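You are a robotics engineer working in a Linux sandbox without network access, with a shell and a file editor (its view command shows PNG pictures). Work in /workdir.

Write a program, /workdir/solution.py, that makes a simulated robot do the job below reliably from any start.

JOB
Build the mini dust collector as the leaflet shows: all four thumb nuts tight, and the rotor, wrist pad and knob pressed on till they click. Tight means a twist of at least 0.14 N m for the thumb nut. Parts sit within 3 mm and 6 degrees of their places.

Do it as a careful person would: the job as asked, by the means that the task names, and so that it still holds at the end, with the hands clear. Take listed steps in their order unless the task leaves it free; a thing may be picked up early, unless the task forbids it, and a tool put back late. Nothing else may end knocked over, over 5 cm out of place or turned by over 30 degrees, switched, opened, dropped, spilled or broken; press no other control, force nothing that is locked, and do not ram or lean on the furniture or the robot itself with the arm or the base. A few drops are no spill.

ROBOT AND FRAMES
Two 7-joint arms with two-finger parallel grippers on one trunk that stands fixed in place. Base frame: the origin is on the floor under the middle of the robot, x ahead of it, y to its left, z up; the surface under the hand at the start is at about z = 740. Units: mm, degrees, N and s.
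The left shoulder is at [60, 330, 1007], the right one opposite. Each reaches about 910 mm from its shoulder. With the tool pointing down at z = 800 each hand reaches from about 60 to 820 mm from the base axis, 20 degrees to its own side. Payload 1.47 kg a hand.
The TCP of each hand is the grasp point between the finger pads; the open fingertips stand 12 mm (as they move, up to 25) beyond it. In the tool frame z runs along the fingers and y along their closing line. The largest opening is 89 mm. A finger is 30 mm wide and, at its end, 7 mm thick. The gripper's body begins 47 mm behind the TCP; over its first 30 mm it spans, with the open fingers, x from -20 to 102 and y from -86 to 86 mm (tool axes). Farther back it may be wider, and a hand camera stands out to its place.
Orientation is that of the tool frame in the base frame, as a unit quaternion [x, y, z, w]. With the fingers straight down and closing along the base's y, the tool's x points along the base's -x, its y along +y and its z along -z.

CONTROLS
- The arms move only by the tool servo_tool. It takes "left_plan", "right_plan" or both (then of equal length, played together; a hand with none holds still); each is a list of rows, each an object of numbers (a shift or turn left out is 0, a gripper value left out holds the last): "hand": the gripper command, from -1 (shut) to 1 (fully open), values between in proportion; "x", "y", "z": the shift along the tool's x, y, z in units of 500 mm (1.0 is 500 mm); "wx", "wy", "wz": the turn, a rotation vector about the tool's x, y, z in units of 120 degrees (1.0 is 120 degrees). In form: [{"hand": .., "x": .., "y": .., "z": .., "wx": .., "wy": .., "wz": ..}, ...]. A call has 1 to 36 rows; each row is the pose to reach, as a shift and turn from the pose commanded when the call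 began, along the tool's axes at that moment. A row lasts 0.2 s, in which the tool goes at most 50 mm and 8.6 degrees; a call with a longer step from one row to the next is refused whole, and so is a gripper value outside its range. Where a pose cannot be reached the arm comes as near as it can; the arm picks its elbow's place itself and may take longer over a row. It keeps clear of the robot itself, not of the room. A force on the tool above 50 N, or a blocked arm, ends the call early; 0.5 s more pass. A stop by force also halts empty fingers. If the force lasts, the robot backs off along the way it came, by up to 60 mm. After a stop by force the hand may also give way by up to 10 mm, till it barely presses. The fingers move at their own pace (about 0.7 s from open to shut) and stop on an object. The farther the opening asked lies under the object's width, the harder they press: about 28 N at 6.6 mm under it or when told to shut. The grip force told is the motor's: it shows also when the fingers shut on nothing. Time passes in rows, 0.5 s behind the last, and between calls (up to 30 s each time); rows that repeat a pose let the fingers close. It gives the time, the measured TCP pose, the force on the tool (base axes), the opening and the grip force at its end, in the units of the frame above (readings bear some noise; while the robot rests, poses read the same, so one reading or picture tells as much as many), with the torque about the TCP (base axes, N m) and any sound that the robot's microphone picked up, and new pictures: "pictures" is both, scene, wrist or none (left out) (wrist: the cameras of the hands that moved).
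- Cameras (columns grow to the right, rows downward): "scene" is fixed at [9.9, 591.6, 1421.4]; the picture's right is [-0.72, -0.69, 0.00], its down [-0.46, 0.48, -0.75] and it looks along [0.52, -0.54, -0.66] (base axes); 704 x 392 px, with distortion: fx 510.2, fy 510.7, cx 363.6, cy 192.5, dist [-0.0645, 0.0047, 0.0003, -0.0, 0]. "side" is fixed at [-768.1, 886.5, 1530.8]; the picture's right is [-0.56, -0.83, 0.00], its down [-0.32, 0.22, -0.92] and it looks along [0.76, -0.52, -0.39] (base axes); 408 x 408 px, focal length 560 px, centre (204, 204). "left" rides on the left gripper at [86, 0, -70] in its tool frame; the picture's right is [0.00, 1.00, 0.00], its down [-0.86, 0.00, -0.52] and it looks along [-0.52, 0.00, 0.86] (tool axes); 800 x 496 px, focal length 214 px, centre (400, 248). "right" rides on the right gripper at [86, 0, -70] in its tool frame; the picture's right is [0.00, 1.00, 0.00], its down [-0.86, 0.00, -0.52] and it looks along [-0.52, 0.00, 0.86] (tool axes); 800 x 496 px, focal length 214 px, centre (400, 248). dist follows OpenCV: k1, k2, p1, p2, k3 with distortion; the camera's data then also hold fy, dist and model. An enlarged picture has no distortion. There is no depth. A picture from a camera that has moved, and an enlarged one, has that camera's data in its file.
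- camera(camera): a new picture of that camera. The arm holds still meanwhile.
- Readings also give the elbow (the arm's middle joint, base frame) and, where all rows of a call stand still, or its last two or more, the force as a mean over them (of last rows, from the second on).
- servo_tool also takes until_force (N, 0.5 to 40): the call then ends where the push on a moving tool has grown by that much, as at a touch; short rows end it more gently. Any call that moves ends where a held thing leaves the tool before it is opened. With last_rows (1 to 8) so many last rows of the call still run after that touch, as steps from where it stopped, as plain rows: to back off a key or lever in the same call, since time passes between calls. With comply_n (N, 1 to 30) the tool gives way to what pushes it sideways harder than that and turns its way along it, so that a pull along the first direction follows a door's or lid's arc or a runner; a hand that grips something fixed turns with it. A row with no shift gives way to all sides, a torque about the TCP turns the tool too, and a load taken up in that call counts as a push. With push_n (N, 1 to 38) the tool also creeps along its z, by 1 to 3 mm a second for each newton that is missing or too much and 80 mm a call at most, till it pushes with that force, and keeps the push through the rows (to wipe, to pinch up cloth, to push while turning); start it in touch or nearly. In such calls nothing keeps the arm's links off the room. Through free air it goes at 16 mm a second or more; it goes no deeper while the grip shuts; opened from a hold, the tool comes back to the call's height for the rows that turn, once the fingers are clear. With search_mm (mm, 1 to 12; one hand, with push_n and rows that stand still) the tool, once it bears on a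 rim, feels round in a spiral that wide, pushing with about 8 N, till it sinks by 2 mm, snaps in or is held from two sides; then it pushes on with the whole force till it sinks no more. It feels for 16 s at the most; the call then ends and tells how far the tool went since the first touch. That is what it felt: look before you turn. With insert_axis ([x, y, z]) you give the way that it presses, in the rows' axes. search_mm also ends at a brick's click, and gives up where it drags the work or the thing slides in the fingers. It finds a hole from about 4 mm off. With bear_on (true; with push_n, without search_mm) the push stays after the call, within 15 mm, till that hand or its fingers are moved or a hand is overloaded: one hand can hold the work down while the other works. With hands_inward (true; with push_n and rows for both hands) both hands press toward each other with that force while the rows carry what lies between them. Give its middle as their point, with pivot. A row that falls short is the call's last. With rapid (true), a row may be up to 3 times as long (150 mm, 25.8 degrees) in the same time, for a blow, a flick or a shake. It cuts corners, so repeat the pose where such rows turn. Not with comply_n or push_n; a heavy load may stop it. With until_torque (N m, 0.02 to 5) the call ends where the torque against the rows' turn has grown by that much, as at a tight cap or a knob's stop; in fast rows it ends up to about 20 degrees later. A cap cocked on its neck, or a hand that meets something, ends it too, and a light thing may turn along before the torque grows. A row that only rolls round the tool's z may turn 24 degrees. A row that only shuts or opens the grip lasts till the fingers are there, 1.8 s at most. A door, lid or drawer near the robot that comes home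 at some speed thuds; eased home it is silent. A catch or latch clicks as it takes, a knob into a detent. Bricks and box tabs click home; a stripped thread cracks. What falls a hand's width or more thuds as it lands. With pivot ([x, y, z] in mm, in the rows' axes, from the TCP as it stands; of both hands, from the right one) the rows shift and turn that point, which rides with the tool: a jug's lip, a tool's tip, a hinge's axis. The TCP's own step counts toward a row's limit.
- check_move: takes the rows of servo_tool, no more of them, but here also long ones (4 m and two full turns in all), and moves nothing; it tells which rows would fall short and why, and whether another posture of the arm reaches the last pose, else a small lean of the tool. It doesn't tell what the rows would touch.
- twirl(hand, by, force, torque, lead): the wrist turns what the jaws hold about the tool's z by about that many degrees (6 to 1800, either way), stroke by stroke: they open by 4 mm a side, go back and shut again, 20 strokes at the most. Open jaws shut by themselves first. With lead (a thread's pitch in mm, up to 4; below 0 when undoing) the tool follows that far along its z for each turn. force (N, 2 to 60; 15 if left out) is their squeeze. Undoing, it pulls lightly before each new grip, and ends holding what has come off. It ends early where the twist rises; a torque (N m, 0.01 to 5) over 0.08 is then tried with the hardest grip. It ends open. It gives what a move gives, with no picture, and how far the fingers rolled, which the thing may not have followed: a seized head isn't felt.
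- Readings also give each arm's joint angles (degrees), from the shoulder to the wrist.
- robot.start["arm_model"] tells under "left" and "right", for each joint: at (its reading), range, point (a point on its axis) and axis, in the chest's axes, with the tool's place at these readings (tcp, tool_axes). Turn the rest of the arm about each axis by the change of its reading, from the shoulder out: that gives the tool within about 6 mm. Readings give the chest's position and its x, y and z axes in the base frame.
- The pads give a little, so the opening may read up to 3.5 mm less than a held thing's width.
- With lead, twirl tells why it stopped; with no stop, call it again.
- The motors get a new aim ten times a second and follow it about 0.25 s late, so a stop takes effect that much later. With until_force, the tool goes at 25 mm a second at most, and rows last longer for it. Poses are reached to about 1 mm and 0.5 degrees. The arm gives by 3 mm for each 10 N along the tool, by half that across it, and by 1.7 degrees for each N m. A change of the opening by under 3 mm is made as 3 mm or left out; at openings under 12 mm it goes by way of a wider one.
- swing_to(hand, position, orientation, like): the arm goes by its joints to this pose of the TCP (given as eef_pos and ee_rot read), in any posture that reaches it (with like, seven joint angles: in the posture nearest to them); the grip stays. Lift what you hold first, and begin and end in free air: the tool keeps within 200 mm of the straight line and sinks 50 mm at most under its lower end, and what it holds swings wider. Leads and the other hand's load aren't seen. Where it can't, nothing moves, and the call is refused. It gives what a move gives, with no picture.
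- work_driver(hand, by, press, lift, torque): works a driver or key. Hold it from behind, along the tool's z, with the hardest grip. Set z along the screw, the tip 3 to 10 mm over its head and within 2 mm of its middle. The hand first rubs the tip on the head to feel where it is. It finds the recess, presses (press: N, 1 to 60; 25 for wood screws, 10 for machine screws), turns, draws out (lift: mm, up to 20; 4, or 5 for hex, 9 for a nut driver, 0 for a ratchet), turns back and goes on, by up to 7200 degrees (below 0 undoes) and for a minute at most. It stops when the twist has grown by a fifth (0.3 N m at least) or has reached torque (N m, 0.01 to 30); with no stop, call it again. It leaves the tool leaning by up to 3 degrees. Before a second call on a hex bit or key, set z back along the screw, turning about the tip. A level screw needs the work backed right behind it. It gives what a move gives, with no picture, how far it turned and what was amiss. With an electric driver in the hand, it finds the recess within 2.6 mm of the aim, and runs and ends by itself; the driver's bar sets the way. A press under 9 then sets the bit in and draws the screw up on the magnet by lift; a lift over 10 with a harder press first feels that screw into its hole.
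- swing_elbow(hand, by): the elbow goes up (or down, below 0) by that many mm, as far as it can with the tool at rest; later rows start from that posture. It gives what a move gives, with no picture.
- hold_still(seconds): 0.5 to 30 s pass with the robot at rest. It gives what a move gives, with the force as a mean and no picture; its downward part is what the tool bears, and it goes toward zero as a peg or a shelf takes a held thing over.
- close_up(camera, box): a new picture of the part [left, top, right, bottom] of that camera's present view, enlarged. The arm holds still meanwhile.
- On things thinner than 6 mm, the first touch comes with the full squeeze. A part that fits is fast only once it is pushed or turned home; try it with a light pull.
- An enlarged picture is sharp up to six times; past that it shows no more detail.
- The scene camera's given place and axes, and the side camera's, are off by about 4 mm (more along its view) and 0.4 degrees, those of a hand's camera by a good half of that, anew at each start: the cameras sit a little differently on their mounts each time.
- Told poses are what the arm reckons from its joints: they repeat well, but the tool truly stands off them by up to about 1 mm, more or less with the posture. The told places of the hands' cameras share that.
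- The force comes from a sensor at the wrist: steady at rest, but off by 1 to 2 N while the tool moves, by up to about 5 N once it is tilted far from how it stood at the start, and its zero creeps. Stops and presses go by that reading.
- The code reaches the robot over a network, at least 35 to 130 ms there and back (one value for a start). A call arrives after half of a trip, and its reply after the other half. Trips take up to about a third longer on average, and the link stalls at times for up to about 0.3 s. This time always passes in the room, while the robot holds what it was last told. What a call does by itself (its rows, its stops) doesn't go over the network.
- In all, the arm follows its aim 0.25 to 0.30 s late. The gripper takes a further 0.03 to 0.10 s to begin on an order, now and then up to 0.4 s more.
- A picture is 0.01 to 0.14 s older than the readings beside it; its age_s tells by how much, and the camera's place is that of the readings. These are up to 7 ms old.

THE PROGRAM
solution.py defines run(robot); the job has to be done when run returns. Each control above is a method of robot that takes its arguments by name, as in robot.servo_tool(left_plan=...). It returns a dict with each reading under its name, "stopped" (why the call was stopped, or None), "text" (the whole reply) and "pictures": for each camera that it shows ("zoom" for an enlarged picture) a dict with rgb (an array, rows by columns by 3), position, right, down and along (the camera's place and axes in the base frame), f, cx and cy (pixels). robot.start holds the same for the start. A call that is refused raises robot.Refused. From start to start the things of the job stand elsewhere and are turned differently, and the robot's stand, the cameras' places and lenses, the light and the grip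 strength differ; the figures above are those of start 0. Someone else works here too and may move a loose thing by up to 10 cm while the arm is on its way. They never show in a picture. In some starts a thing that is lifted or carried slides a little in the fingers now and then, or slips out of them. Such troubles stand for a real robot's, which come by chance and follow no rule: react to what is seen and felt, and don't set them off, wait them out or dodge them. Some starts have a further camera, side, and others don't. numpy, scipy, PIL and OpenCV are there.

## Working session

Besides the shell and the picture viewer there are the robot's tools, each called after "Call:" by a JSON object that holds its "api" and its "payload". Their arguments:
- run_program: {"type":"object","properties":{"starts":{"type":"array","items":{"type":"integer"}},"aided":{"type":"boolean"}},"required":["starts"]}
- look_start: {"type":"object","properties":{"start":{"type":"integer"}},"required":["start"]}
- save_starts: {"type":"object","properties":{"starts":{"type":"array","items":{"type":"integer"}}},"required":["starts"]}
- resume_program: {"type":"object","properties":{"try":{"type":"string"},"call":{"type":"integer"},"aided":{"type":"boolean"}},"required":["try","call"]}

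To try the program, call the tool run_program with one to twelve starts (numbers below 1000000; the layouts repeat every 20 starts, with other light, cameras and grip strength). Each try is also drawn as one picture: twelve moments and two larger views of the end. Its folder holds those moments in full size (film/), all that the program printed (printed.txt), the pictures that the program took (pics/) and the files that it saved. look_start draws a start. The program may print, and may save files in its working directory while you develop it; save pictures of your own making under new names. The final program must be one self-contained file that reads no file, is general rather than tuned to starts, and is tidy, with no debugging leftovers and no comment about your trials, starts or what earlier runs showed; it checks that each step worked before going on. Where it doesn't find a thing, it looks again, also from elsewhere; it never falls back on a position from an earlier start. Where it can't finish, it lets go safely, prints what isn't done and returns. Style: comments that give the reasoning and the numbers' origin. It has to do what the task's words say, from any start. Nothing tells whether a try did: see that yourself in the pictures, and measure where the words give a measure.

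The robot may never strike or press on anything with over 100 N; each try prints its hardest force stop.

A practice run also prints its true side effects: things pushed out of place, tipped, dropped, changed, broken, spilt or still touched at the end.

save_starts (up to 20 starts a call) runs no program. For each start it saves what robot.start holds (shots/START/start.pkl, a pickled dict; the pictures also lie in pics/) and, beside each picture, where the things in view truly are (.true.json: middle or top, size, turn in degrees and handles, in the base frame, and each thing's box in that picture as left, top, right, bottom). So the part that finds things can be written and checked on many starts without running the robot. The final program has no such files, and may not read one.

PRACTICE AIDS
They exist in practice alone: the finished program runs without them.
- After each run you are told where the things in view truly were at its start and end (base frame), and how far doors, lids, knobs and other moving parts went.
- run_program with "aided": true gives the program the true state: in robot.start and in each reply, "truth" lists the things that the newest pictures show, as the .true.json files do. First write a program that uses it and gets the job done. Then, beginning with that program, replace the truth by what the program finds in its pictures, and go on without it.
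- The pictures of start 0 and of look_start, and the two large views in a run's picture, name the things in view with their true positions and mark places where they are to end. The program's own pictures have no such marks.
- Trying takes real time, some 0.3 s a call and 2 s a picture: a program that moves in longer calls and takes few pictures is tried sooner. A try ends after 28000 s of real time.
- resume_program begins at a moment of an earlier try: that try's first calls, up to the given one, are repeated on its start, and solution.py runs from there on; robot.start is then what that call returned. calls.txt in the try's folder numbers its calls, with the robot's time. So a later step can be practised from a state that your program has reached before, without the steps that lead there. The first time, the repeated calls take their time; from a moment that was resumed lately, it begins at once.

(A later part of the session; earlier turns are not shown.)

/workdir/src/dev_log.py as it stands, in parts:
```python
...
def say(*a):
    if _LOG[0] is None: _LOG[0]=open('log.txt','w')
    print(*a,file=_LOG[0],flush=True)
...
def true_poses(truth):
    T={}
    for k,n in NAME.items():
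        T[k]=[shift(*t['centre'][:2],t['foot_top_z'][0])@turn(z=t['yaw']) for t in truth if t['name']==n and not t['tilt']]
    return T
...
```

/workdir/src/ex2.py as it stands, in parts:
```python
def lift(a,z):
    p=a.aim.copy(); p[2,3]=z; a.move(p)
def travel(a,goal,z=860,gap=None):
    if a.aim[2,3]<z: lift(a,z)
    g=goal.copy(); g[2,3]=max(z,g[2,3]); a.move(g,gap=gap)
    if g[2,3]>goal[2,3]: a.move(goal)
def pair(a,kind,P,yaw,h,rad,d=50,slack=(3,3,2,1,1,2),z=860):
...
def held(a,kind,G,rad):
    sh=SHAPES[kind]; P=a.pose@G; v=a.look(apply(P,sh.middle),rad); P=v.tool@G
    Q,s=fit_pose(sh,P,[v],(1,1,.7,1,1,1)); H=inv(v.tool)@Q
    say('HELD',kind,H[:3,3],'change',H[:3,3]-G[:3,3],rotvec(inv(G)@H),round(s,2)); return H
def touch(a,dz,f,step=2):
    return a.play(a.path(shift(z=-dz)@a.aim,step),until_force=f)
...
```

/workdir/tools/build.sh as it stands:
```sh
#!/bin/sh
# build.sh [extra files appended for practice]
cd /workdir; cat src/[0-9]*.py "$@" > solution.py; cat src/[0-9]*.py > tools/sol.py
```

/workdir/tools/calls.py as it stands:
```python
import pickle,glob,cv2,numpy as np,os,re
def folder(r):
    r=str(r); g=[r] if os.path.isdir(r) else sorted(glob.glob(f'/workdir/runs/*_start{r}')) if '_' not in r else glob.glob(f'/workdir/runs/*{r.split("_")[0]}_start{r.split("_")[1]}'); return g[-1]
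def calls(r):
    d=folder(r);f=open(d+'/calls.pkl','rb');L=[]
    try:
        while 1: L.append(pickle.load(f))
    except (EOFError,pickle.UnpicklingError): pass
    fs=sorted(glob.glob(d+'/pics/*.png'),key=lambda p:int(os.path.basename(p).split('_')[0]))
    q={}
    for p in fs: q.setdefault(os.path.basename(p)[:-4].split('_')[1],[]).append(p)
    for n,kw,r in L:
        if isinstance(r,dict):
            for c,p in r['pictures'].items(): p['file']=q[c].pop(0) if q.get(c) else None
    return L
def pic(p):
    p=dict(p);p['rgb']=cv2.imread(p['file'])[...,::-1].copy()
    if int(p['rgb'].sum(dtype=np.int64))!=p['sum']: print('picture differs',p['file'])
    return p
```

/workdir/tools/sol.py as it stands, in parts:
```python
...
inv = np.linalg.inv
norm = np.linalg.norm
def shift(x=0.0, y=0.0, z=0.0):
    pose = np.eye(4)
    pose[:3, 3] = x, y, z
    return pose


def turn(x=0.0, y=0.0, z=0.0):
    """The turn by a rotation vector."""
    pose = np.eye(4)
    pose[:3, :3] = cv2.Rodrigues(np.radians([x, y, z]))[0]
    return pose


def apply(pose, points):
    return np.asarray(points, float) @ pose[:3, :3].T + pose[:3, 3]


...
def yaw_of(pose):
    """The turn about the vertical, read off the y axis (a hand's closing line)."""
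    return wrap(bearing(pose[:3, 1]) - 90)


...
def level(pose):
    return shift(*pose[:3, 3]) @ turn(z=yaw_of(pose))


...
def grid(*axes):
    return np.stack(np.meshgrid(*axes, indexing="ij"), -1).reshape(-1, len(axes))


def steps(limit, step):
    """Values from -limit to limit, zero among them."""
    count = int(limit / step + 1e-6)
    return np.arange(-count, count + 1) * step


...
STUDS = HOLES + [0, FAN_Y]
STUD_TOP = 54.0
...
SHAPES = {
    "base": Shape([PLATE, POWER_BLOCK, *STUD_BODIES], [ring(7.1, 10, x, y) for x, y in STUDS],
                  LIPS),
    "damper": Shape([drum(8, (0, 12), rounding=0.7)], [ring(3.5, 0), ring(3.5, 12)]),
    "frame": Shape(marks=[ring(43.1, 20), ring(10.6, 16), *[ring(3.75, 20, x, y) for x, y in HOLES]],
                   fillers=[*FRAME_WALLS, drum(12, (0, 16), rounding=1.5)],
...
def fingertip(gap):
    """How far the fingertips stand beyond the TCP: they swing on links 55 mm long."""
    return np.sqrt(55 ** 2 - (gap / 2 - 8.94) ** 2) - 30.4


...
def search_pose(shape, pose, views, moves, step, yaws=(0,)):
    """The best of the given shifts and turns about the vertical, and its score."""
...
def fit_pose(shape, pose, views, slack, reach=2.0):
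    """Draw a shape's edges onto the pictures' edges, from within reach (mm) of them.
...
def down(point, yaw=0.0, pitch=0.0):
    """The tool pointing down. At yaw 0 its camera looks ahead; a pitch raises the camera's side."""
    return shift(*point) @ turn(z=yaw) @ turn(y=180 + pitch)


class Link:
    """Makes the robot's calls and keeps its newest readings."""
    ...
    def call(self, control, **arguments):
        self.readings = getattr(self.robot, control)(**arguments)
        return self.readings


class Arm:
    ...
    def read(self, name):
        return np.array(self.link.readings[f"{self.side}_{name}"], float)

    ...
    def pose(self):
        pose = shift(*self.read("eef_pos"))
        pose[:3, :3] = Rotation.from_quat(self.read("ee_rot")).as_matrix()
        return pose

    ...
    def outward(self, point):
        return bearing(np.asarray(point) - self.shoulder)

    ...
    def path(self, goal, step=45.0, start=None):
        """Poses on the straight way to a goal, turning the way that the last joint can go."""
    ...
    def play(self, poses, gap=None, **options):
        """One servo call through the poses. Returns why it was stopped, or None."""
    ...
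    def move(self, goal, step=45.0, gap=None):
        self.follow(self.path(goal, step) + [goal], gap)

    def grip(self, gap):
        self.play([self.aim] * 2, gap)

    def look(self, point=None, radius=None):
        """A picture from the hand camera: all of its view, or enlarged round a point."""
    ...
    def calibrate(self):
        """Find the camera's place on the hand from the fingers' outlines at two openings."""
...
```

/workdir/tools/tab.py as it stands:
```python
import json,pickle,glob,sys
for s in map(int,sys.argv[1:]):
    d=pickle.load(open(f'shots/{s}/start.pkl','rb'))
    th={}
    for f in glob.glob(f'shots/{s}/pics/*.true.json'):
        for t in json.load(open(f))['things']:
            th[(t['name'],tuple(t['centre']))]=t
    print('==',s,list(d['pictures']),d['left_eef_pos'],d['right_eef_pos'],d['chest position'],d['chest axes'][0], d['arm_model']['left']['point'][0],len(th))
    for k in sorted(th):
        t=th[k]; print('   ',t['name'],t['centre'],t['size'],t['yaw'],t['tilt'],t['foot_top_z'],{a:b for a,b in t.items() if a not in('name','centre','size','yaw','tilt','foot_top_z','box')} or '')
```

```bash
cd /workdir && python3 tools/tab.py 15 | cut -c1-100; sed -n '1,/^def explore/p' src/ex2.py | head -n -1 > src/ex3.py; cat >> src/ex3.py <<'E'
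def settle(a,goal):
    for k in range(3):
        e=(a.pose-goal)[:3,3]
        if norm(e[:2])<0.35: break
        a.aim=a.pose; a.play([shift(z=2)@goal,goal,goal])
    a.aim=a.pose; say('settled',(a.pose-goal)[:3,3])
def pick(a,kind,P,yaw,tip,w,shut=0,z=860,xy=(0,0),rad=None):
    g=down(apply(P,(*xy,tip+fingertip(w))),yaw); travel(a,shift(z=20)@g,z,w+12); a.aim=a.pose; a.play(a.path(g,4)+[g],until_force=5)
    a.grip(shut); H=inv(a.pose)@P; lift(a,z); H=held(a,kind,H,SHAPES[kind].radius*1.3); return H
def bring(a,H,S,z=860):
    g=S@inv(H); g=down(g[:3,3],yaw_of(g)); g=shift(*(S[:3,3]-(g@H)[:3,3]))@g; travel(a,g,z); settle(a,g)
def check(a,kind,S,B):
    sh=SHAPES[kind];v=a.look(apply(S,sh.middle),sh.radius*1.4)
    sc,Q=search_pose(sh,S,[v],grid([0],[0],steps(8,.5)),.5); Q,s=fit_pose(sh,Q,[v],(.2,.2,3,.5,.5,1)); say('CHECK',kind,apply(inv(B),Q[:3,3]),round(s,2)); return apply(inv(B),Q[:3,3])[2]
def near(y,want,per): return y+round((want-y)/per)*per
def explore(robot):
    T=true_poses(robot.start['truth']); L=Link(robot); a=Arm(L,'left'); b=Arm(L,'right')
    b.move(down((300,-450,1000),-90)); say('cal',b.calibrate())
    a.move(down((420,200,900),90)); say('cal',a.calibrate())
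    B=level(pair(a,'base',T['base'][0],40,110,110,70)); by=yaw_of(B); y=by+180
    for i,D in enumerate(T['damper']):
        D=level(pair(a,'damper',D,90,70,30)); H=pick(a,'damper',D,135,2,16,13,830); H[1,3]=0; H[:3,:3]=turn(y=180)[:3,:3]
        S=B@shift(*STUDS[i],STUD_TOP+4)@turn(z=180); bring(a,H,S,840)
        touch(a,50,8,2); a.grip(26); lift(a,830); check(a,'damper',B@shift(*STUDS[i],12),B)
    P=level(pair(a,'frame',T['frame'][0],90,80,70)); g=near(yaw_of(P),90,90); P=P@turn(z=g-yaw_of(P)); H=pick(a,'frame',P,g,5,24)
    bring(a,H,B@shift(0,22,STUD_TOP+4)@turn(z=180),850); touch(a,40,5,2); a.grip(36); lift(a,850); check(a,'frame',B@shift(0,22,24),B)
    for i,N in enumerate(T['nut']):
        N=level(pair(a,'nut',N,90,70,30)); H=pick(a,'nut',N,135,5,22,0,830); H[:3,:3]=turn(y=180)[:3,:3]
        S=B@shift(*STUDS[i],STUD_TOP+4)@turn(z=180); bring(a,H,S,840); touch(a,12,3,1); say('nut foot',apply(inv(B)@a.pose@H,(0,0,0)))
        if i==0:
            r=L.call('twirl',hand='left',by=1800,lead=1,torque=0.2); a.aim=a.pose; check(a,'nut',B@shift(*STUDS[i],46),B)
            r=L.call('twirl',hand='left',by=1800,lead=1,torque=0.2); a.aim=a.pose; check(a,'nut',B@shift(*STUDS[i],46),B)
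        else:
            a.grip(32); home=down(a.aim[:3,3],a.outward(a.aim[:3,3])+180+120); a.move(home)
            for k in range(16):
                a.grip(0)
                st=a.play([a.aim@turn(z=t) for t in np.arange(1,11)*23.9],until_torque=0.07)
                if st: break
                a.grip(32); a.play([a.aim@turn(z=-t) for t in np.arange(1,11)*23.9]); home=shift(z=-0.66)@home; a.play([home])
                if k%4==0: check(a,'nut',B@shift(*STUDS[i],46),B)
            L.call('hold_still',seconds=1); a.grip(32); L.call('hold_still',seconds=1); check(a,'nut',B@shift(*STUDS[i],46),B); a.move(home); a.grip(0); L.call('hold_still',seconds=1)
            for k in range(10):
                a.play([a.aim@turn(z=t) for t in (3,6,9,9,9,9)],**({'push_n':10} if i>1 else {}))
                if abs(a.read('ft_torque')[2])>(0.25 if i<3 else 0.6): break
            a.grip(32)
        lift(a,860); B2=level(pair(a,'base',B,40,110,110,70)); B=B2
    P=level(pair(a,'rotor',T['rotor'][0],90,80,60)); H=pick(a,'rotor',P,90,16.5,34); H[:3,:3]=turn(y=180)[:3,:3]
    bring(a,H,B@shift(0,22,48)@turn(z=180),860)
    def press(a,H,B):
        for f in (3,8,8,8,8):
            touch(a,25,f,1); say('foot',apply(inv(B)@a.pose@H,(0,0,0)))
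        for f in (20,30,38):
            a.play([a.aim]*10,push_n=f); say('foot',apply(inv(B)@a.pose@H,(0,0,0)))
    press(a,H,B); a.grip(46); lift(a,850); check(a,'rotor',B@shift(0,22,28),B)
    travel(a,down((400,400,900),90))
    C=level(pair(b,'cover',T['cover'][0],-40,150,130,70,z=930)); g=near(yaw_of(C),-90,180); H=pick(b,'cover',C,g,57,57.5,0,930,(0,-63.75))
    bring(b,H,B@shift(0,0,65),930); touch(b,30,6,4); touch(b,35,6,2); say('foot',apply(inv(B)@b.pose@H,(0,0,0))); b.grip(70); lift(b,900)
    C=level(pair(b,'cover',B@shift(z=8),-40,150,130,70,z=900))
    for n,tip,w,zz in(('filter',4,12,75),('grille',5,12,75)):
        P=level(pair(b,n,T[n][0],-70,100,85,z=900)); g=near(yaw_of(P)+90,0,180); P=P@turn(z=g-90-yaw_of(P)); H=pick(b,n,P,g,tip,w,0,880)
        bring(b,H,C@shift(0,22,zz),880); touch(b,25,5,1); say('foot',apply(inv(C)@b.pose@H,(0,0,0))); b.grip(24); lift(b,900); check(b,n,C@shift(0,22,60 if n=='filter' else 68),C)
    travel(b,down((300,-450,950),-90))
    for n,tip,w,xy in(('knob',3,24,(48,-64)),('pad',3,30,(-18,-64))):
        P=level(pair(a,n,T[n][0],90,80,60,z=880)); g=near(yaw_of(P),90,180) if n=='pad' else 170; P=P@turn(z=g-yaw_of(P)); H=pick(a,n,P,g,tip,w,0,880)
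        bring(a,H,C@shift(*xy,84)@turn(z=180),880); a.look(apply(C,(*xy,80)),40); press(a,H,C); a.grip(w+12); lift(a,880); check(a,n,C@shift(*xy,72),C)
E
sh tools/build.sh src/dev_log.py src/ex3.py
```

```text
== 15 ['scene', 'right', 'left', 'side'] [399.7, 233.6, 1077.1] [361.5, -151.3, 1088.0] [0.1, -0.0, 
    collector base [549.0, -130.0, 767.0] [140.0, 185.0, 54.0] -87.0 0 [740.0, 794.0] 
    collector cover [478.0, -307.0, 780.0] [140.0, 185.0, 80.0] -89.0 0 [740.0, 820.0] 
    fan frame [586.0, 32.0, 756.0] [98.0, 98.0, 20.0] -88.0 0 [746.0, 766.0] 
    fan rotor [456.0, 29.0, 760.0] [80.0, 79.0, 28.0] -88.0 0 [746.0, 774.0] 
    grille [591.0, -529.0, 754.0] [112.0, 112.0, 16.0] 159.0 0 [746.0, 762.0] 
    pleated filter [422.0, -529.0, 752.0] [112.0, 112.0, 13.0] 162.0 0 [746.0, 759.0] 
    rubber damper [397.0, 139.0, 752.0] [16.0, 16.0, 12.0] 131.0 0 [746.0, 758.0] 
    rubber damper [408.0, 192.0, 752.0] [16.0, 16.0, 12.0] 171.0 0 [746.0, 758.0] 
    rubber damper [415.0, 235.0, 752.0] [16.0, 16.0, 12.0] 157.0 0 [746.0, 758.0] 
    rubber damper [452.0, 209.0, 752.0] [16.0, 16.0, 12.0] -90.0 0 [746.0, 758.0] 
    speed knob [577.0, 185.0, 754.0] [24.0, 24.0, 16.0] -90.0 0 [746.0, 762.0] 
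    thumb nut [496.0, 161.0, 754.0] [22.0, 22.0, 16.0] -90.0 0 [746.0, 762.0] 
    thumb nut [496.0, 209.0, 754.0] [22.0, 22.0, 16.0] -90.0 0 [746.0, 762.0] 
    thumb nut [538.0, 146.0, 754.0] [22.0, 22.0, 16.0] 21.0 0 [746.0, 762.0] 
    thumb nut [540.0, 209.0, 754.0] [22.0, 22.0, 16.0] -90.0 0 [746.0, 762.0] 
    wrist pad [634.0, 174.0, 754.0] [84.0, 30.0, 17.0] 81.0 0 [746.0, 763.0] 
```

Call:
{"api": "run_program", "payload": {"starts": [35,55], "aided": true}}

```text
start 35: the program ran to its end; ended at 1100 s after 620 calls; force stops 0; side effects: none; picture: runs/008_start35/film.png
truly, at the start (base frame, mm): collector base middle [549.0, -130.0, 767.0], turned -87.0 degrees; rubber damper middle [415.0, 235.0, 752.0], turned 157.0 degrees; rubber damper middle [408.0, 192.0, 752.0], turned 171.0 degrees; rubber damper middle [452.0, 209.0, 752.0], turned -90.0 degrees; rubber damper middle [397.0, 139.0, 752.0], turned 131.0 degrees; fan frame middle [586.0, 32.0, 756.0], turned -88.0 degrees; collector cover middle [478.0, -307.0, 780.0], turned -89.0 degrees; pleated filter middle [422.0, -529.0, 752.0], turned 162.0 degrees; grille middle [591.0, -529.0, 754.0], turned 159.0 degrees; thumb nut middle [496.0, 209.0, 754.0], turned -90.0 degrees; thumb nut middle [496.0, 161.0, 754.0], turned -90.0 degrees; thumb nut middle [540.0, 209.0, 754.0], turned -90.0 degrees; thumb nut middle [538.0, 146.0, 754.0], turned 21.0 degrees; fan rotor middle [456.0, 29.0, 760.0], turned -88.0 degrees; wrist pad middle [634.0, 174.0, 754.0], turned 81.0 degrees; speed knob middle [577.0, 185.0, 754.0], turned -90.0 degrees
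truly, at the end (base frame, mm): collector base middle [557.0, -136.0, 767.0], turned -90.0 degrees; rubber damper middle [538.0, -95.0, 758.0], turned 113.0 degrees; rubber damper middle [621.0, -95.0, 758.0], turned 126.0 degrees; rubber damper middle [538.0, -177.0, 758.0], turned -135.0 degrees; rubber damper middle [594.0, -156.0, 755.0], turned 32.0 degrees; fan frame middle [580.0, -136.0, 774.0], turned -90.0 degrees; collector cover middle [548.0, -137.0, 789.0], turned -90.0 degrees; pleated filter middle [570.0, -136.0, 815.0], turned 90.0 degrees; grille middle [571.0, -137.0, 830.0], turned 91.0 degrees; thumb nut middle [538.0, -95.0, 792.0], turned -86.0 degrees; thumb nut middle [620.0, -95.0, 792.0], turned -149.0 degrees; thumb nut middle [538.0, -178.0, 792.0], turned -155.0 degrees; thumb nut middle [606.0, -150.0, 766.0], turned -79.0 degrees; fan rotor middle [573.0, -137.0, 795.0], turned -88.0 degrees; wrist pad middle [484.0, -118.0, 829.0], turned 90.0 degrees; speed knob middle [484.0, -184.0, 828.0], turned -168.0 degrees

start 55: the program ran to its end; ended at 1052 s after 588 calls; force stops 0; side effects: none; picture: runs/008_start55/film.png
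truly, at the start (base frame, mm): collector base middle [549.0, -130.0, 767.0], turned -87.0 degrees; rubber damper middle [415.0, 235.0, 752.0], turned 157.0 degrees; rubber damper middle [408.0, 192.0, 752.0], turned 171.0 degrees; rubber damper middle [452.0, 209.0, 752.0], turned -90.0 degrees; rubber damper middle [397.0, 139.0, 752.0], turned 131.0 degrees; fan frame middle [586.0, 32.0, 756.0], turned -88.0 degrees; collector cover middle [478.0, -307.0, 780.0], turned -89.0 degrees; pleated filter middle [422.0, -529.0, 752.0], turned 162.0 degrees; grille middle [591.0, -529.0, 754.0], turned 159.0 degrees; thumb nut middle [496.0, 209.0, 754.0], turned -90.0 degrees; thumb nut middle [496.0, 161.0, 754.0], turned -90.0 degrees; thumb nut middle [540.0, 209.0, 754.0], turned -90.0 degrees; thumb nut middle [538.0, 146.0, 754.0], turned 21.0 degrees; fan rotor middle [456.0, 29.0, 760.0], turned -88.0 degrees; wrist pad middle [634.0, 174.0, 754.0], turned 81.0 degrees; speed knob middle [577.0, 185.0, 754.0], turned -90.0 degrees
truly, at the end (base frame, mm): collector base middle [561.0, -125.0, 767.0], turned -89.0 degrees; rubber damper middle [540.0, -83.0, 758.0], turned 113.0 degrees; rubber damper middle [623.0, -83.0, 758.0], turned 125.0 degrees; rubber damper middle [542.0, -166.0, 758.0], turned -134.0 degrees; rubber damper middle [606.0, -161.0, 755.0], turned 87.0 degrees; fan frame middle [583.0, -125.0, 774.0], turned -89.0 degrees; collector cover middle [547.0, -138.0, 788.0], turned -88.0 degrees; pleated filter middle [567.0, -135.0, 819.0], turned 92.0 degrees; grille middle [567.0, -138.0, 833.0], turned 91.0 degrees; thumb nut middle [541.0, -84.0, 792.0], turned -96.0 degrees; thumb nut middle [623.0, -82.0, 792.0], turned -148.0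 degrees; thumb nut middle [542.0, -166.0, 792.0], turned -175.0 degrees; thumb nut middle [612.0, -134.0, 760.0], turned 1.0 degrees; fan rotor middle [575.0, -128.0, 795.0], turned -84.0 degrees; wrist pad middle [634.0, 174.0, 754.0], turned 81.0 degrees; speed knob middle [894.0, 113.0, 755.0], turned -117.0 degrees
                        ~~~~~~^^^^^^^
  File "solution.py", line 635, in travel
    g=goal.copy(); g[2,3]=max(z,g[2,3]); a.move(g,gap=gap)
                                         ~~~~~~^^^^^^^^^^^
  File "solution.py", line 554, in move
    self.follow(self.path(goal, step) + [goal], gap)
    ~~~~~~~~~~~^^^^^^^^^^^^^^^^^^^^^^^^^^^^^^^^^^^^^
  File "solution.py", line 551, in follow
    raise Trouble(f"the {self.side} arm was stopped: {stopped}")
<run_path>.Trouble: the left arm was stopped: stopped in row 7 (left hand): the held thing left the tool; the commanded pose is now the measured one
```

```bash
cd /workdir && grep -E 'settled|CHECK|nut foot|twirl|short|FIT base|HELD' runs/008_start35/log.txt | cut -c1-330 | sed -E 's/left hand out of reach, approached as far as the arm can/OUT/' | head -70
```

```text
#15 18.1s l n11 g89 p [601.5, -136.9, 878.2] y43.7 t0.3 q-98 F [-0.4, -0.2, -0.3] T [0.03, -0.07, 0.0] gap 88.7 0.1 OUT: row 10 (row 10: the arm is stretched; short by 32.0 mm and 4.0 degrees)
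FIT base [ 548.74 -130.12  740.83] vs truth [-0.26 -0.12  0.83] -86.61 0.38 0.39 0.78
HELD damper [ 0.39  0.04 26.99] change [ 0.47 -0.32  0.47] [ 0.22  0.23 -0.  ] 0.92
settled [-0.07 -0.01  0.29]
CHECK damper [-41.31 -19.45  11.51] 0.85
HELD damper [-0.27 -0.13 26.7 ] change [-0.25  0.88  0.31] [ 0.04  0.29 -0.01] 0.78
settled [ 0.64  0.78 -1.13]
CHECK damper [-41.17  63.65  10.58] 0.9
HELD damper [-0.72  0.35 26.73] change [-0.01  0.25  0.23] [-0.43 -0.48 -0.02] 0.85
settled [-0.21  0.16 -0.76]
CHECK damper [ 41.28 -19.72  11.33] 0.91
HELD damper [-0.16 -0.3  26.42] change [-0.16  0.37  0.17] [-0.63  0.09  0.03] 0.92
#98 129.3s l n10 p [599.1, -147.0, 840.1] y96.2 t0.1 q-42 F [0.2, 0.1, -0.2] T [-0.01, 0.03, -0.01] gap 15.2 3.9 OUT: row 9 (row 9: the arm is stretched; short by 26.0 mm and 3.0 degrees)
#99 130.1s l n2 p [599.3, -147.4, 840.7] y96.2 t0.2 q-42 F [0.1, -0.2, -0.1] T [0.03, 0.01, -0.01] gap 15.2 4.1 OUT: row 1 (row 1: the arm is stretched; short by 29.0 mm and 3.0 degrees)
#100 131.0s l n3 p [599.2, -147.2, 839.8] y96.2 t0.2 q-42 F [0.1, -0.1, -0.1] T [0.01, 0.0, 0.0] gap 15.2 3.4 OUT: row 1 (row 1: the arm is stretched; short by 28.0 mm and 3.0 degrees)
#101 131.8s l n3 p [599.2, -148.5, 837.9] y95.6 t0.2 q-43 F [-0.2, -0.1, -0.2] T [0.04, -0.04, -0.01] gap 15.2 3.5 OUT: row 1 (row 1: the arm is stretched; short by 27.0 mm and 3.0 degrees)
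#102 132.6s l n3 p [599.8, -149.1, 837.7] y95.6 t0.3 q-43 F [0.1, -0.2, -0.1] T [0.03, 0.01, 0.0] gap 15.2 3.8 OUT: row 1 (row 1: the arm is stretched; short by 26.0 mm and 2.0 degrees)
settled [-14.53  18.62  12.45]
CHECK damper [41.25 63.31  6.91] 0.16
HELD frame [ 0.31  0.08 29.88] change [-0.04 -0.9  -0.16] [0.11 0.07 0.03] 1.0
settled [-0.06 -0.09  0.39]
CHECK frame [-0.1  22.21 23.23] 0.79
HELD nut [-1.22  0.07 29.5 ] change [-0.97 -0.53  0.67] [-0.1  -0.03  0.  ] 0.95
settled [-0.33 -0.01  0.27]
nut foot [-41.54 -19.93  48.47]
#145 249.9s l twirl by=1800 lead=1 torque=0.2 p [527.1, -90.3, 817.2] y-37.3 t0.4 q-157 F [-0.1, 0.0, 0.4] T [0.0, -0.02, 0.0] gap 32.5 0.1 fingers rolled: 1030.0 strokes: 7
CHECK nut [-41.17 -19.27  45.68] 0.98
#147 318.7s l twirl by=1800 lead=1 torque=0.2 p [527.3, -90.1, 814.0] y-37.9 t0.7 q-157 F [0.2, -0.3, 0.0] T [0.06, 0.03, 0.0] gap 32.5 0.0 fingers rolled: 1080.0 strokes: 7
CHECK nut [-41.43 -19.07  42.5 ] 0.91
#150 322.2s l n11 g89 p [593.6, -145.2, 873.6] y21.2 t0.2 q-112 F [0.0, -0.3, 0.2] T [0.05, 0.0, 0.0] gap 88.7 0.1 OUT: row 8 (row 8: the arm is stretched; short by 6.0 mm and 3.0 degrees)
FIT base [ 547.68 -129.76  740.45] vs truth [-1.06  0.36 -0.38] -86.57 0.63 0.29 0.47
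HELD nut [-1.21  0.01 30.38] change [-0.8  -0.28  0.5 ] [-0.26  0.06 -0.06] 0.98
settled [ 0.07 -0.29  1.17]
nut foot [-41.87  63.65  48.47]
CHECK nut [-41.22  63.34  48.66] 0.88
CHECK nut [-41.32  63.16  46.74] 0.82
CHECK nut [-41.3   63.15  43.97] 0.8
CHECK nut [-41.36  63.08  43.9 ] 0.79
#242 475.9s l n18 g89 p [610.7, -127.6, 868.8] y98.5 t0.4 q-39 F [0.0, -0.3, 0.1] T [0.05, 0.01, 0.0] gap 88.7 0.1 OUT: row 10 (row 10: the arm is stretched; short by 4.0 mm and 4.0 degrees)
FIT base [ 547.06 -129.97  739.91] vs truth [-0.62 -0.2  -0.54] -86.32 0.18 0.28 0.45
HELD nut [-1.24  0.05 30.31] change [-0.81  0.36  0.68] [-0.12  0.03 -0.03] 0.97
settled [-0.33 -0.6  -0.13]
nut foot [ 41.2  -19.43  49.08]
CHECK nut [ 41.27 -19.11  50.28] 0.8
CHECK nut [ 41.34 -18.91  47.5 ] 0.78
CHECK nut [ 41.23 -19.22  44.95] 0.79
CHECK nut [ 41.43 -18.83  44.86] 0.8
#337 640.7s l n17 g89 p [577.0, -167.1, 862.4] y93.2 t0.2 q-39 F [-0.2, -0.1, 0.4] T [0.03, -0.03, 0.0] gap 88.7 0.0 OUT: row 10 (row 10: the arm is stretched; short by 6.0 mm and 7.0 degrees)
FIT base [ 547.1  -131.31  739.83] vs truth [ 0.04 -1.35 -0.08] -86.6 0.81 0.29 0.43
HELD nut [-1.65  0.13 30.91] change [-1.34 -0.74  0.94] [ 0.21 -0.08 -0.13] 0.95
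#354 660.5s l n9 p [605.4, -140.5, 839.9] y97.5 t0.5 q-38 F [-0.1, 0.0, 0.0] T [0.02, 0.0, -0.01] gap 22.0 27.9 OUT: row 8 (row 8: the arm is stretched; short by 31.0 mm and 4.0 degrees)
#355 661.3s l n2 p [605.4, -140.4, 839.7] y97.1 t0.5 q-38 F [0.1, -0.4, 0.0] T [0.07, 0.02, 0.0] gap 22.0 28.4 OUT: row 1 (row 1: the arm is stretched; short by 32.0 mm and 4.0 degrees)
#356 662.1s l n3 p [604.6, -141.4, 839.3] y97.1 t0.5 q-38 F [0.1, -0.3, 0.1] T [0.05, 0.02, 0.0] gap 22.0 27.8 OUT: row 1 (row 1: the arm is stretched; short by 31.0 mm and 4.0 degrees)
#357 662.9s l n3 p [604.2, -142.3, 838.1] y97.1 t0.5 q-38 F [0.1, -0.4, -0.1] T [0.08, 0.03, 0.0] gap 22.0 28.2 OUT: row 1 (row 1: the arm is stretched; short by 31.0 mm and 4.0 degrees)
#358 663.7s l n3 p [603.4, -143.5, 838.7] y96.6 t0.3 q-39 F [0.2, -0.4, 0.4] T [0.07, 0.04, 0.0] gap 22.0 28.2 OUT: row 1 (row 1: the arm is stretched; short by 30.0 mm and 4.0 degrees)
settled [-9.51 26.87  9.96]
nut foot [13.44 55.73 55.66]
CHECK nut [41.24 63.24 48.44] 0.09
CHECK nut [41.25 63.25 48.6 ] 0.08
CHECK nut [41.26 63.24 48.91] 0.13
CHECK nut [41.26 63.33 37.15] 0.2
CHECK nut [41.26 63.32 38.02] 0.19
#466 851.5s l n17 g89 p [602.4, -141.9, 853.9] y169.1 t0.4 q31 F [0.0, 0.0, 0.6] T [0.02, -0.01, -0.01] gap 88.7 0.0 OUT: row 1 (row 1: the arm is stretched; short by 4.0 mm and 8.0 degrees)
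FIT base [ 546.98 -135.78  740.28] vs truth [-0.12 -4.47  0.45] -89.68 0.53 0.23 0.31
HELD rotor [-0.08  0.13 40.79] change [-0.29  0.27  0.02] [-0.15 -0.63  0.01] 0.91
settled [-0.11 -0.07  0.23]
CHECK rotor [-0.   22.02 32.61] 0.12
HELD cover [-0.19 63.73 78.21] change [-0.75  0.28 -0.33] [0.19 0.18 0.03] 1.0
settled [ 0.75 -0.06  0.41]
HELD filter [ 0.42  0.13 29.46] change [ 0.5  -0.22  0.22] [0.16 0.23 0.02] 0.99
```

```bash
cd /workdir && grep -E 'until_torque.*STOP| n6 .*gap 2[01]|hold_still' runs/008_start35/log.txt | cut -c1-230 | head -24;  grep -E 'until_torque' runs/008_start35/log.txt | cut -c1-160 | head -12
```

```text
#222 444.0s l n10 until_torque=0.07 p [607.8, -86.5, 813.1] y-104.9 t0.1 q112 F [0.7, -0.1, 0.4] T [-0.07, 0.02, 0.01] gap 21.3 27.3 STOP row 2 (left hand): the torque grew by the amount asked
#223 445.6s l hold_still seconds=1 p [607.8, -86.5, 813.1] y-105.0 t0.2 q112 F [0.6, -1.5, 0.3] T [0.04, -0.03, 0.0] gap 21.3 27.8
#225 448.4s l hold_still seconds=1 p [607.8, -86.6, 813.1] y-105.0 t0.2 q112 F [0.0, -0.2, 0.3] T [0.04, 0.01, 0.01] gap 31.5 0.1
#229 452.6s l hold_still seconds=1 p [608.6, -85.2, 813.1] y-97.2 t0.3 q119 F [-1.3, 0.2, 0.4] T [0.0, 0.05, -0.01] gap 21.7 27.7
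#230 454.4s l n6 p [608.7, -85.2, 813.1] y-106.1 t0.4 q110 F [0.8, -0.6, 0.0] T [0.04, 0.08, 0.03] gap 21.7 28.1
#231 456.2s l n6 p [608.8, -84.9, 813.0] y-114.9 t0.0 q102 F [0.7, -0.5, 0.3] T [-0.05, -0.12, 0.03] gap 21.7 28.0
#232 458.0s l n6 p [608.9, -85.0, 813.0] y-123.9 t0.0 q94 F [-0.1, 0.3, 0.5] T [-0.09, -0.11, 0.1] gap 21.3 27.8
#233 459.8s l n6 p [609.3, -84.8, 813.0] y-132.7 t0.1 q86 F [0.9, -0.4, 0.2] T [-0.13, -0.14, 0.17] gap 21.7 28.1
#236 465.2s l n6 p [609.2, -85.4, 813.0] y-160.0 t0.1 q60 F [-0.6, 0.3, 0.7] T [0.05, 0.07, 0.13] gap 21.3 27.9
#237 467.1s l n6 p [609.1, -85.2, 813.0] y-168.6 t0.3 q52 F [1.6, -1.6, 0.4] T [-0.01, -0.01, 0.18] gap 21.7 27.7
#239 470.7s l n6 p [608.7, -85.2, 813.0] y173.2 t0.1 q35 F [1.0, -1.5, 0.2] T [0.12, 0.0, 0.01] gap 21.7 27.7
#317 608.9s l n10 until_torque=0.07 p [530.7, -173.8, 812.8] y-113.3 t0.1 q114 F [0.6, 0.7, 0.3] T [0.04, 0.05, -0.01] gap 21.3 28.0 STOP row 2 (left hand): the torque grew by the amount asked
#318 610.5s l hold_still seconds=1 p [530.7, -173.8, 812.8] y-113.3 t0.0 q114 F [0.2, 0.6, 0.5] T [0.03, 0.04, 0.03] gap 21.3 28.0
#320 613.3s l hold_still seconds=1 p [530.7, -173.8, 812.8] y-113.3 t0.0 q114 F [0.0, -0.4, 0.5] T [0.07, 0.01, 0.0] gap 31.5 0.0
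#324 617.2s l hold_still seconds=1 p [530.9, -173.5, 814.0] y-107.0 t0.0 q120 F [-0.8, 0.1, 0.7] T [0.04, -0.03, -0.06] gap 21.7 28.4
#325 619.0s l n6 push_n=10 p [530.7, -173.9, 813.8] y-115.8 t0.2 q112 F [-2.3, 2.8, 9.3] T [0.18, 0.15, 0.04] gap 21.3 27.6
#326 620.8s l n6 push_n=10 p [530.3, -174.6, 813.5] y-125.0 t0.3 q104 F [-4.0, 4.2, 9.8] T [0.22, 0.17, 0.13] gap 21.7 27.6
#327 622.6s l n6 push_n=10 p [530.2, -174.6, 813.1] y-133.7 t0.4 q95 F [-2.8, 2.1, 8.8] T [0.11, 0.09, 0.21] gap 21.7 28.1
#329 626.2s l n6 push_n=10 p [530.0, -174.3, 811.1] y-152.1 t0.5 q78 F [-5.4, 3.8, 10.5] T [0.14, 0.04, 0.03] gap 21.7 28.2
#330 628.0s l n6 push_n=10 p [530.4, -174.2, 810.1] y-160.8 t0.2 q70 F [-4.5, 3.6, 9.9] T [0.15, 0.15, 0.17] gap 21.3 28.0
#331 629.9s l n6 push_n=10 p [530.7, -174.1, 809.4] y-169.7 t0.5 q62 F [-4.6, 4.7, 10.4] T [0.1, 0.08, 0.19] gap 21.7 27.7
#333 633.5s l n6 push_n=10 p [530.2, -174.1, 809.2] y172.0 t0.4 q45 F [-3.8, 3.8, 9.4] T [0.19, 0.14, 0.07] gap 21.7 27.9
#334 635.3s l n6 push_n=10 p [530.3, -174.0, 809.2] y163.1 t0.1 q36 F [-3.3, 3.5, 9.7] T [0.08, 0.1, 0.12] gap 21.3 28.3
#447 821.9s l hold_still seconds=1 p [603.1, -143.0, 815.6] y-101.1 t0.2 q118 F [0.2, -0.1, 0.6] T [0.02, 0.03, 0.0] gap 31.9 0.1
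#174 357.5s l n10 until_torque=0.07 p [609.7, -84.6, 819.3] y23.7 t0.2 q-106 F [3.2, 1.3, -0.2] T [-0.02, -0.17, 0.02] gap 22.0 27.9
#180 367.0s l n10 until_torque=0.07 p [608.9, -85.7, 817.9] y23.8 t0.2 q-105 F [1.5, 2.1, 0.0] T [0.02, -0.05, 0.02] gap 22.0 27.4
#185 376.3s l n10 until_torque=0.07 p [608.3, -86.0, 818.0] y23.7 t0.2 q-106 F [-0.4, -0.7, 0.3] T [0.06, 0.0, -0.01] gap 22.0 27.7
#190 386.0s l n10 until_torque=0.07 p [608.4, -85.8, 816.9] y23.9 t0.2 q-105 F [-0.3, -0.3, 0.4] T [0.03, 0.0, 0.02] gap 22.0 28.3
#195 395.3s l n10 until_torque=0.07 p [608.1, -86.0, 816.4] y23.8 t0.4 q-105 F [-0.1, 0.4, -0.1] T [-0.01, -0.05, 0.0] gap 22.0 28.1
#201 405.9s l n10 until_torque=0.07 p [608.0, -85.4, 815.0] y23.8 t0.1 q-105 F [0.1, -0.7, 0.3] T [0.08, 0.02, -0.01] gap 22.0 27.5
#206 415.9s l n10 until_torque=0.07 p [608.4, -85.6, 814.4] y24.0 t0.4 q-105 F [1.3, 0.9, 0.0] T [0.08, -0.09, -0.02] gap 22.0 27.6
#211 425.3s l n10 until_torque=0.07 p [608.2, -85.6, 813.6] y23.7 t0.3 q-105 F [0.0, -0.3, 0.4] T [0.0, -0.06, -0.01] gap 22.0 28.2
#216 436.9s l n10 until_torque=0.07 p [608.1, -85.6, 813.3] y23.8 t0.2 q-105 F [0.0, 0.3, 0.2] T [-0.01, 0.0, 0.02] gap 22.0 28.0
#222 444.0s l n10 until_torque=0.07 p [607.8, -86.5, 813.1] y-104.9 t0.1 q112 F [0.7, -0.1, 0.4] T [-0.07, 0.02, 0.01] gap 21.3 27.3 STOP row 2 (left hand): the
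#269 516.7s l n10 until_torque=0.07 p [531.3, -173.4, 818.5] y13.8 t0.2 q-105 F [0.4, 2.6, 0.4] T [0.05, -0.1, 0.0] gap 21.7 28.0
#275 526.1s l n10 until_torque=0.07 p [531.0, -173.8, 817.7] y13.8 t0.0 q-105 F [0.8, 1.8, 0.3] T [0.05, 0.0, 0.0] gap 21.7 27.6
```

```bash
cd /workdir && grep -E '^#(23[0-9]|32[5-9]|33[0-4]) ' runs/008_start35/log.txt | cut -d' ' -f1,5- | cut -c1-170; echo;  sed -n '/HELD rotor/,$p' runs/008_start35/log.txt | grep -E 'foot|until|push|CHECK|FIT|HELD' | cut -d' ' -f1,3- | sed -E 's/ y[-0-9.]+ t[0-9.]+ q[-0-9]+//; s/\((left|right) hand\)//' | cut -c1-200; cd tools; python3 - <<'E'
from calls import *
L=calls(35)
for i in (145,147): print([l for l in L[i][2]['text'].split('\n') if not l.startswith(('left_','right_'))])
E
```

```text
#230 p [608.7, -85.2, 813.1] y-106.1 t0.4 q110 F [0.8, -0.6, 0.0] T [0.04, 0.08, 0.03] gap 21.7 28.1
#231 p [608.8, -84.9, 813.0] y-114.9 t0.0 q102 F [0.7, -0.5, 0.3] T [-0.05, -0.12, 0.03] gap 21.7 28.0
#232 p [608.9, -85.0, 813.0] y-123.9 t0.0 q94 F [-0.1, 0.3, 0.5] T [-0.09, -0.11, 0.1] gap 21.3 27.8
#233 p [609.3, -84.8, 813.0] y-132.7 t0.1 q86 F [0.9, -0.4, 0.2] T [-0.13, -0.14, 0.17] gap 21.7 28.1
#234 p [609.1, -85.2, 813.0] y-142.1 t0.3 q77 F [0.3, -0.4, 0.3] T [0.09, 0.08, 0.15] gap 22.0 28.0
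#235 p [609.3, -85.2, 813.0] y-150.7 t0.2 q69 F [1.1, -0.8, 0.6] T [-0.04, -0.14, 0.03] gap 22.0 28.2
#236 p [609.2, -85.4, 813.0] y-160.0 t0.1 q60 F [-0.6, 0.3, 0.7] T [0.05, 0.07, 0.13] gap 21.3 27.9
#237 p [609.1, -85.2, 813.0] y-168.6 t0.3 q52 F [1.6, -1.6, 0.4] T [-0.01, -0.01, 0.18] gap 21.7 27.7
#238 p [608.9, -85.2, 813.0] y-178.1 t0.2 q43 F [2.4, -2.1, 0.7] T [-0.07, -0.05, 0.1] gap 22.0 28.1
#239 p [608.7, -85.2, 813.0] y173.2 t0.1 q35 F [1.0, -1.5, 0.2] T [0.12, 0.0, 0.01] gap 21.7 27.7
#325 push_n=10 p [530.7, -173.9, 813.8] y-115.8 t0.2 q112 F [-2.3, 2.8, 9.3] T [0.18, 0.15, 0.04] gap 21.3 27.6
#326 push_n=10 p [530.3, -174.6, 813.5] y-125.0 t0.3 q104 F [-4.0, 4.2, 9.8] T [0.22, 0.17, 0.13] gap 21.7 27.6
#327 push_n=10 p [530.2, -174.6, 813.1] y-133.7 t0.4 q95 F [-2.8, 2.1, 8.8] T [0.11, 0.09, 0.21] gap 21.7 28.1
#328 push_n=10 p [530.1, -174.7, 812.1] y-142.7 t0.1 q87 F [-5.4, 4.1, 9.8] T [0.15, 0.02, 0.11] gap 22.0 27.5
#329 push_n=10 p [530.0, -174.3, 811.1] y-152.1 t0.5 q78 F [-5.4, 3.8, 10.5] T [0.14, 0.04, 0.03] gap 21.7 28.2
#330 push_n=10 p [530.4, -174.2, 810.1] y-160.8 t0.2 q70 F [-4.5, 3.6, 9.9] T [0.15, 0.15, 0.17] gap 21.3 28.0
#331 push_n=10 p [530.7, -174.1, 809.4] y-169.7 t0.5 q62 F [-4.6, 4.7, 10.4] T [0.1, 0.08, 0.19] gap 21.7 27.7
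#332 push_n=10 p [530.5, -174.1, 809.2] y-179.0 t0.3 q53 F [-2.5, 3.2, 9.6] T [0.17, 0.14, 0.1] gap 22.0 27.9
#333 push_n=10 p [530.2, -174.1, 809.2] y172.0 t0.4 q45 F [-3.8, 3.8, 9.4] T [0.19, 0.14, 0.07] gap 21.7 27.9
#334 push_n=10 p [530.3, -174.0, 809.2] y163.1 t0.1 q36 F [-3.3, 3.5, 9.7] T [0.08, 0.1, 0.12] gap 21.3 28.3

HELD [-0.08  0.13 40.79] change [-0.29  0.27  0.02] [-0.15 -0.63  0.01] 0.91
#486 l n26 until_force=3 p [569.1, -136.2, 822.6] F [-0.2, 0.3, 0.8] T [0.0, 0.01, -0.01] gap 34.0 27.4 STOP row 11 : touch
foot 0.35 21.99 41.53]
#487 l n26 until_force=8 p [568.6, -136.0, 822.6] F [-0.2, 0.4, 1.6] T [-0.01, 0.06, -0.02] gap 34.0 28.0 STOP row 8 : touch
foot 0.15 21.49 41.53]
#488 l n26 until_force=8 p [568.8, -136.3, 822.6] F [0.3, 0.0, 0.9] T [-0.03, 0.02, 0.01] gap 34.0 28.0 STOP row 8 : touch
foot 0.51 21.74 41.53]
#489 l n26 until_force=8 p [569.0, -136.4, 822.5] F [0.1, -0.1, 1.2] T [-0.01, 0.02, 0.0] gap 34.0 28.0 STOP row 9 : touch
foot 0.67 21.88 41.43]
#490 l n26 until_force=8 p [568.8, -136.2, 822.5] F [0.0, -0.1, 0.9] T [0.03, 0.04, -0.01] gap 34.0 28.2 STOP row 8 : touch
foot 0.46 21.69 41.43]
#491 l n10 push_n=20 p [570.4, -137.1, 821.0] F [-3.1, 3.9, 19.5] T [0.17, 0.61, -0.06] gap 34.0 27.6
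foot 1.66 23.11 39.93]
#492 l n10 push_n=30 p [570.6, -137.1, 820.8] F [-7.2, 7.4, 28.2] T [0.28, 0.69, 0.07] gap 34.4 28.3
foot 1.72 23.36 39.73]
#493 l n10 push_n=38 p [570.8, -137.0, 820.6] F [-11.9, 12.9, 38.8] T [0.37, 1.1, -0.12] gap 34.4 28.0
foot 1.74 23.56 39.53]
CHECK [-0.   22.02 32.61] 0.12
FIT [ 477.66 -305.73  739.83] vs truth [-0.34  1.27 -0.17] -89.13 0.07 0.72 1.0
#505 r n6 until_force=5 p [414.0, -307.3, 818.0] F [0.0, -0.7, -0.5] T [0.11, -0.03, 0.03] gap 69.9 0.0
HELD [-0.19 63.73 78.21] change [-0.75  0.28 -0.33] [0.19 0.18 0.03] 1.0
#514 r n8 until_force=6 p [483.6, -135.6, 853.9] F [0.0, -0.5, -2.5] T [0.07, 0.11, 0.02] gap 57.6 28.2
#515 r n18 until_force=6 p [483.7, -135.7, 827.9] F [0.4, -0.8, -2.2] T [0.13, 0.05, 0.02] gap 57.6 28.0 STOP row 16 : touch
foot  0.45  9.41]
FIT [ 547.21 -134.76  749.26] vs truth [0.23 1.02 0.98] -89.73 0.24 0.67 1.0
FIT [ 422.75 -527.17  745.96] vs truth [ 0.75  1.83 -0.04] 161.78 0.35 0.78 0.98
#531 r n6 until_force=5 p [422.9, -527.4, 774.9] F [0.7, -0.3, -0.2] T [0.05, 0.04, 0.02] gap 23.9 0.1
HELD [ 0.42  0.13 29.46] change [ 0.5  -0.22  0.22] [0.16 0.23 0.02] 0.99
#538 r n26 until_force=5 p [569.7, -134.8, 838.3] F [0.2, -0.3, -0.5] T [0.04, 0.02, 0.03] gap 12.0 27.7 STOP row 21 : touch
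foot 0.02 22.31 59.57]
CHECK [-0.17 21.95 60.15] 0.75
FIT [ 590.94 -527.3   744.83] vs truth [-0.06  1.7  -1.17] 158.6 0.25 0.55 0.89
#551 r n6 until_force=5 p [592.1, -527.3, 774.9] F [0.7, -0.2, -0.8] T [0.04, 0.09, 0.02] gap 23.6 0.0
HELD [ 0.8   0.44 30.39] change [ 0.35 -0.59  0.32] [ 0.16 -0.63  0.08] 0.8
#560 r n26 until_force=5 p [569.7, -134.8, 851.7] F [0.2, -0.7, -0.6] T [0.08, 0.02, 0.04] gap 12.0 27.6 STOP row 7 : touch
foot 21.51 72.05]
CHECK [ 0.33 22.13 71.94] 0.65
FIT [576.66 184.98 746.25] vs truth [-0.34 -0.02  0.25] -89.92 0.45 0.64 0.97
#573 l n7 until_force=5 p [576.7, 185.2, 773.1] F [0.2, -0.2, 0.8] T [0.03, 0.03, 0.0] gap 35.9 0.2
HELD [ 0.82 -0.01 26.51] change [ 0.86 -0.18 -0.44] [0.09 0.73 0.  ] 0.77
#580 l n26 until_force=3 p [482.7, -182.7, 848.7] F [0.4, -0.7, 1.5] T [0.07, 0.04, 0.01] gap 23.6 27.2 STOP row 13 : touch
foot 48.34 -64.62  72.92]
#581 l n26 until_force=8 p [483.3, -182.9, 848.5] F [0.0, 0.1, 1.7] T [0.04, 0.04, 0.01] gap 23.6 28.1 STOP row 8 : touch
foot 48.66 -63.99  72.72]
#582 l n26 until_force=8 p [483.2, -182.8, 848.4] F [0.3, -0.4, 1.6] T [0.04, 0.05, 0.01] gap 23.6 28.5 STOP row 9 : touch
foot 48.6  -64.2   72.62]
#583 l n26 until_force=8 p [483.3, -183.0, 848.5] F [0.2, 0.0, 2.0] T [0.06, 0.05, 0.0] gap 23.6 28.0 STOP row 8 : touch
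foot 48.83 -63.99  72.73]
#584 l n26 until_force=8 p [483.1, -183.1, 848.4] F [0.2, -0.1, 1.6] T [0.07, 0.04, 0.0] gap 23.6 28.2 STOP row 8 : touch
foot 48.9  -64.3   72.62]
#585 l n10 push_n=20 p [484.0, -184.1, 848.2] F [-4.3, 4.7, 19.9] T [0.16, 0.15, 0.0] gap 23.6 27.7
foot 50.16 -63.22  72.44]
#586 l n10 push_n=30 p [483.9, -184.7, 845.5] F [-8.5, 9.1, 29.9] T [0.3, 0.32, 0.0] gap 23.6 28.1 heard: snap
foot 50.87 -63.36  69.74]
#587 l n10 push_n=38 p [483.9, -184.8, 845.4] F [-11.2, 13.1, 38.4] T [0.39, 0.47, -0.03] gap 23.2 27.7
foot 50.94 -63.4   69.64]
CHECK [ 48.09 -63.64  69.68] 0.87
FIT [633.75 173.99 745.28] vs truth [-0.25 -0.01 -0.72] 80.66 0.16 0.74 0.66
#600 l n7 until_force=5 p [634.3, 173.9, 772.3] F [0.0, -0.4, 0.8] T [0.07, 0.0, 0.0] gap 42.4 0.1
HELD [-1.11  0.01 27.46] change [-1.17 -0.42  0.33] [ 0.13 -0.09 -0.3 ] 1.0
#610 l n26 until_force=3 p [483.5, -117.8, 847.8] F [0.1, -0.2, 1.4] T [0.04, 0.03, 0.0] gap 29.6 28.2 STOP row 17 : touch
foot -63.72  71.08]
#611 l n26 until_force=8 p [483.7, -118.6, 848.0] F [-0.1, -0.1, 1.6] T [0.06, 0.03, 0.0] gap 29.6 27.6 STOP row 8 : touch
foot -63.37  71.28]
#612 l n26 until_force=8 p [483.3, -118.7, 848.0] F [0.1, -0.2, 1.7] T [0.07, 0.07, 0.0] gap 29.6 27.8 STOP row 7 : touch
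foot -63.85  71.28]
#613 l n26 until_force=8 p [483.3, -118.7, 848.0] F [0.5, -0.5, 1.6] T [0.08, 0.09, -0.01] gap 29.6 28.3 STOP row 8 : touch
foot -63.85  71.28]
#614 l n26 until_force=8 p [483.3, -118.7, 848.0] F [0.3, -0.1, 1.6] T [0.05, 0.08, 0.0] gap 29.6 28.1 STOP row 8 : touch
foot -63.85  71.28]
#615 l n10 push_n=20 p [483.7, -118.6, 846.4] F [-5.7, 7.6, 20.0] T [0.24, 0.32, 0.03] gap 29.6 27.6 heard: snap
foot -63.41  69.68]
#616 l n10 push_n=30 p [483.7, -118.7, 846.3] F [-9.4, 11.7, 30.4] T [0.39, 0.39, 0.05] gap 29.6 27.5
foot -63.3   69.58]
#617 l n10 push_n=38 p [483.7, -119.1, 845.1] F [-12.6, 14.4, 38.0] T [0.38, 0.5, 0.04] gap 30.0 28.5
foot -63.33  68.37]
CHECK [-17.93 -63.91  69.45] 1.0
['time_s: 249.9', 'chest position: [0.0, -0.1, 1007.1]', 'chest axes: [[1.0, 0.0, 0.0], [0.0, 1.0, 0.0], [0.0, 0.0, 1.0]]', 'fingers rolled: 1030.0', 'strokes: 7']
['time_s: 318.7', 'chest position: [0.0, -0.1, 1007.1]', 'chest axes: [[1.0, 0.0, 0.0], [0.0, 1.0, 0.0], [0.0, 0.0, 1.0]]', 'fingers rolled: 1080.0', 'strokes: 7']
```

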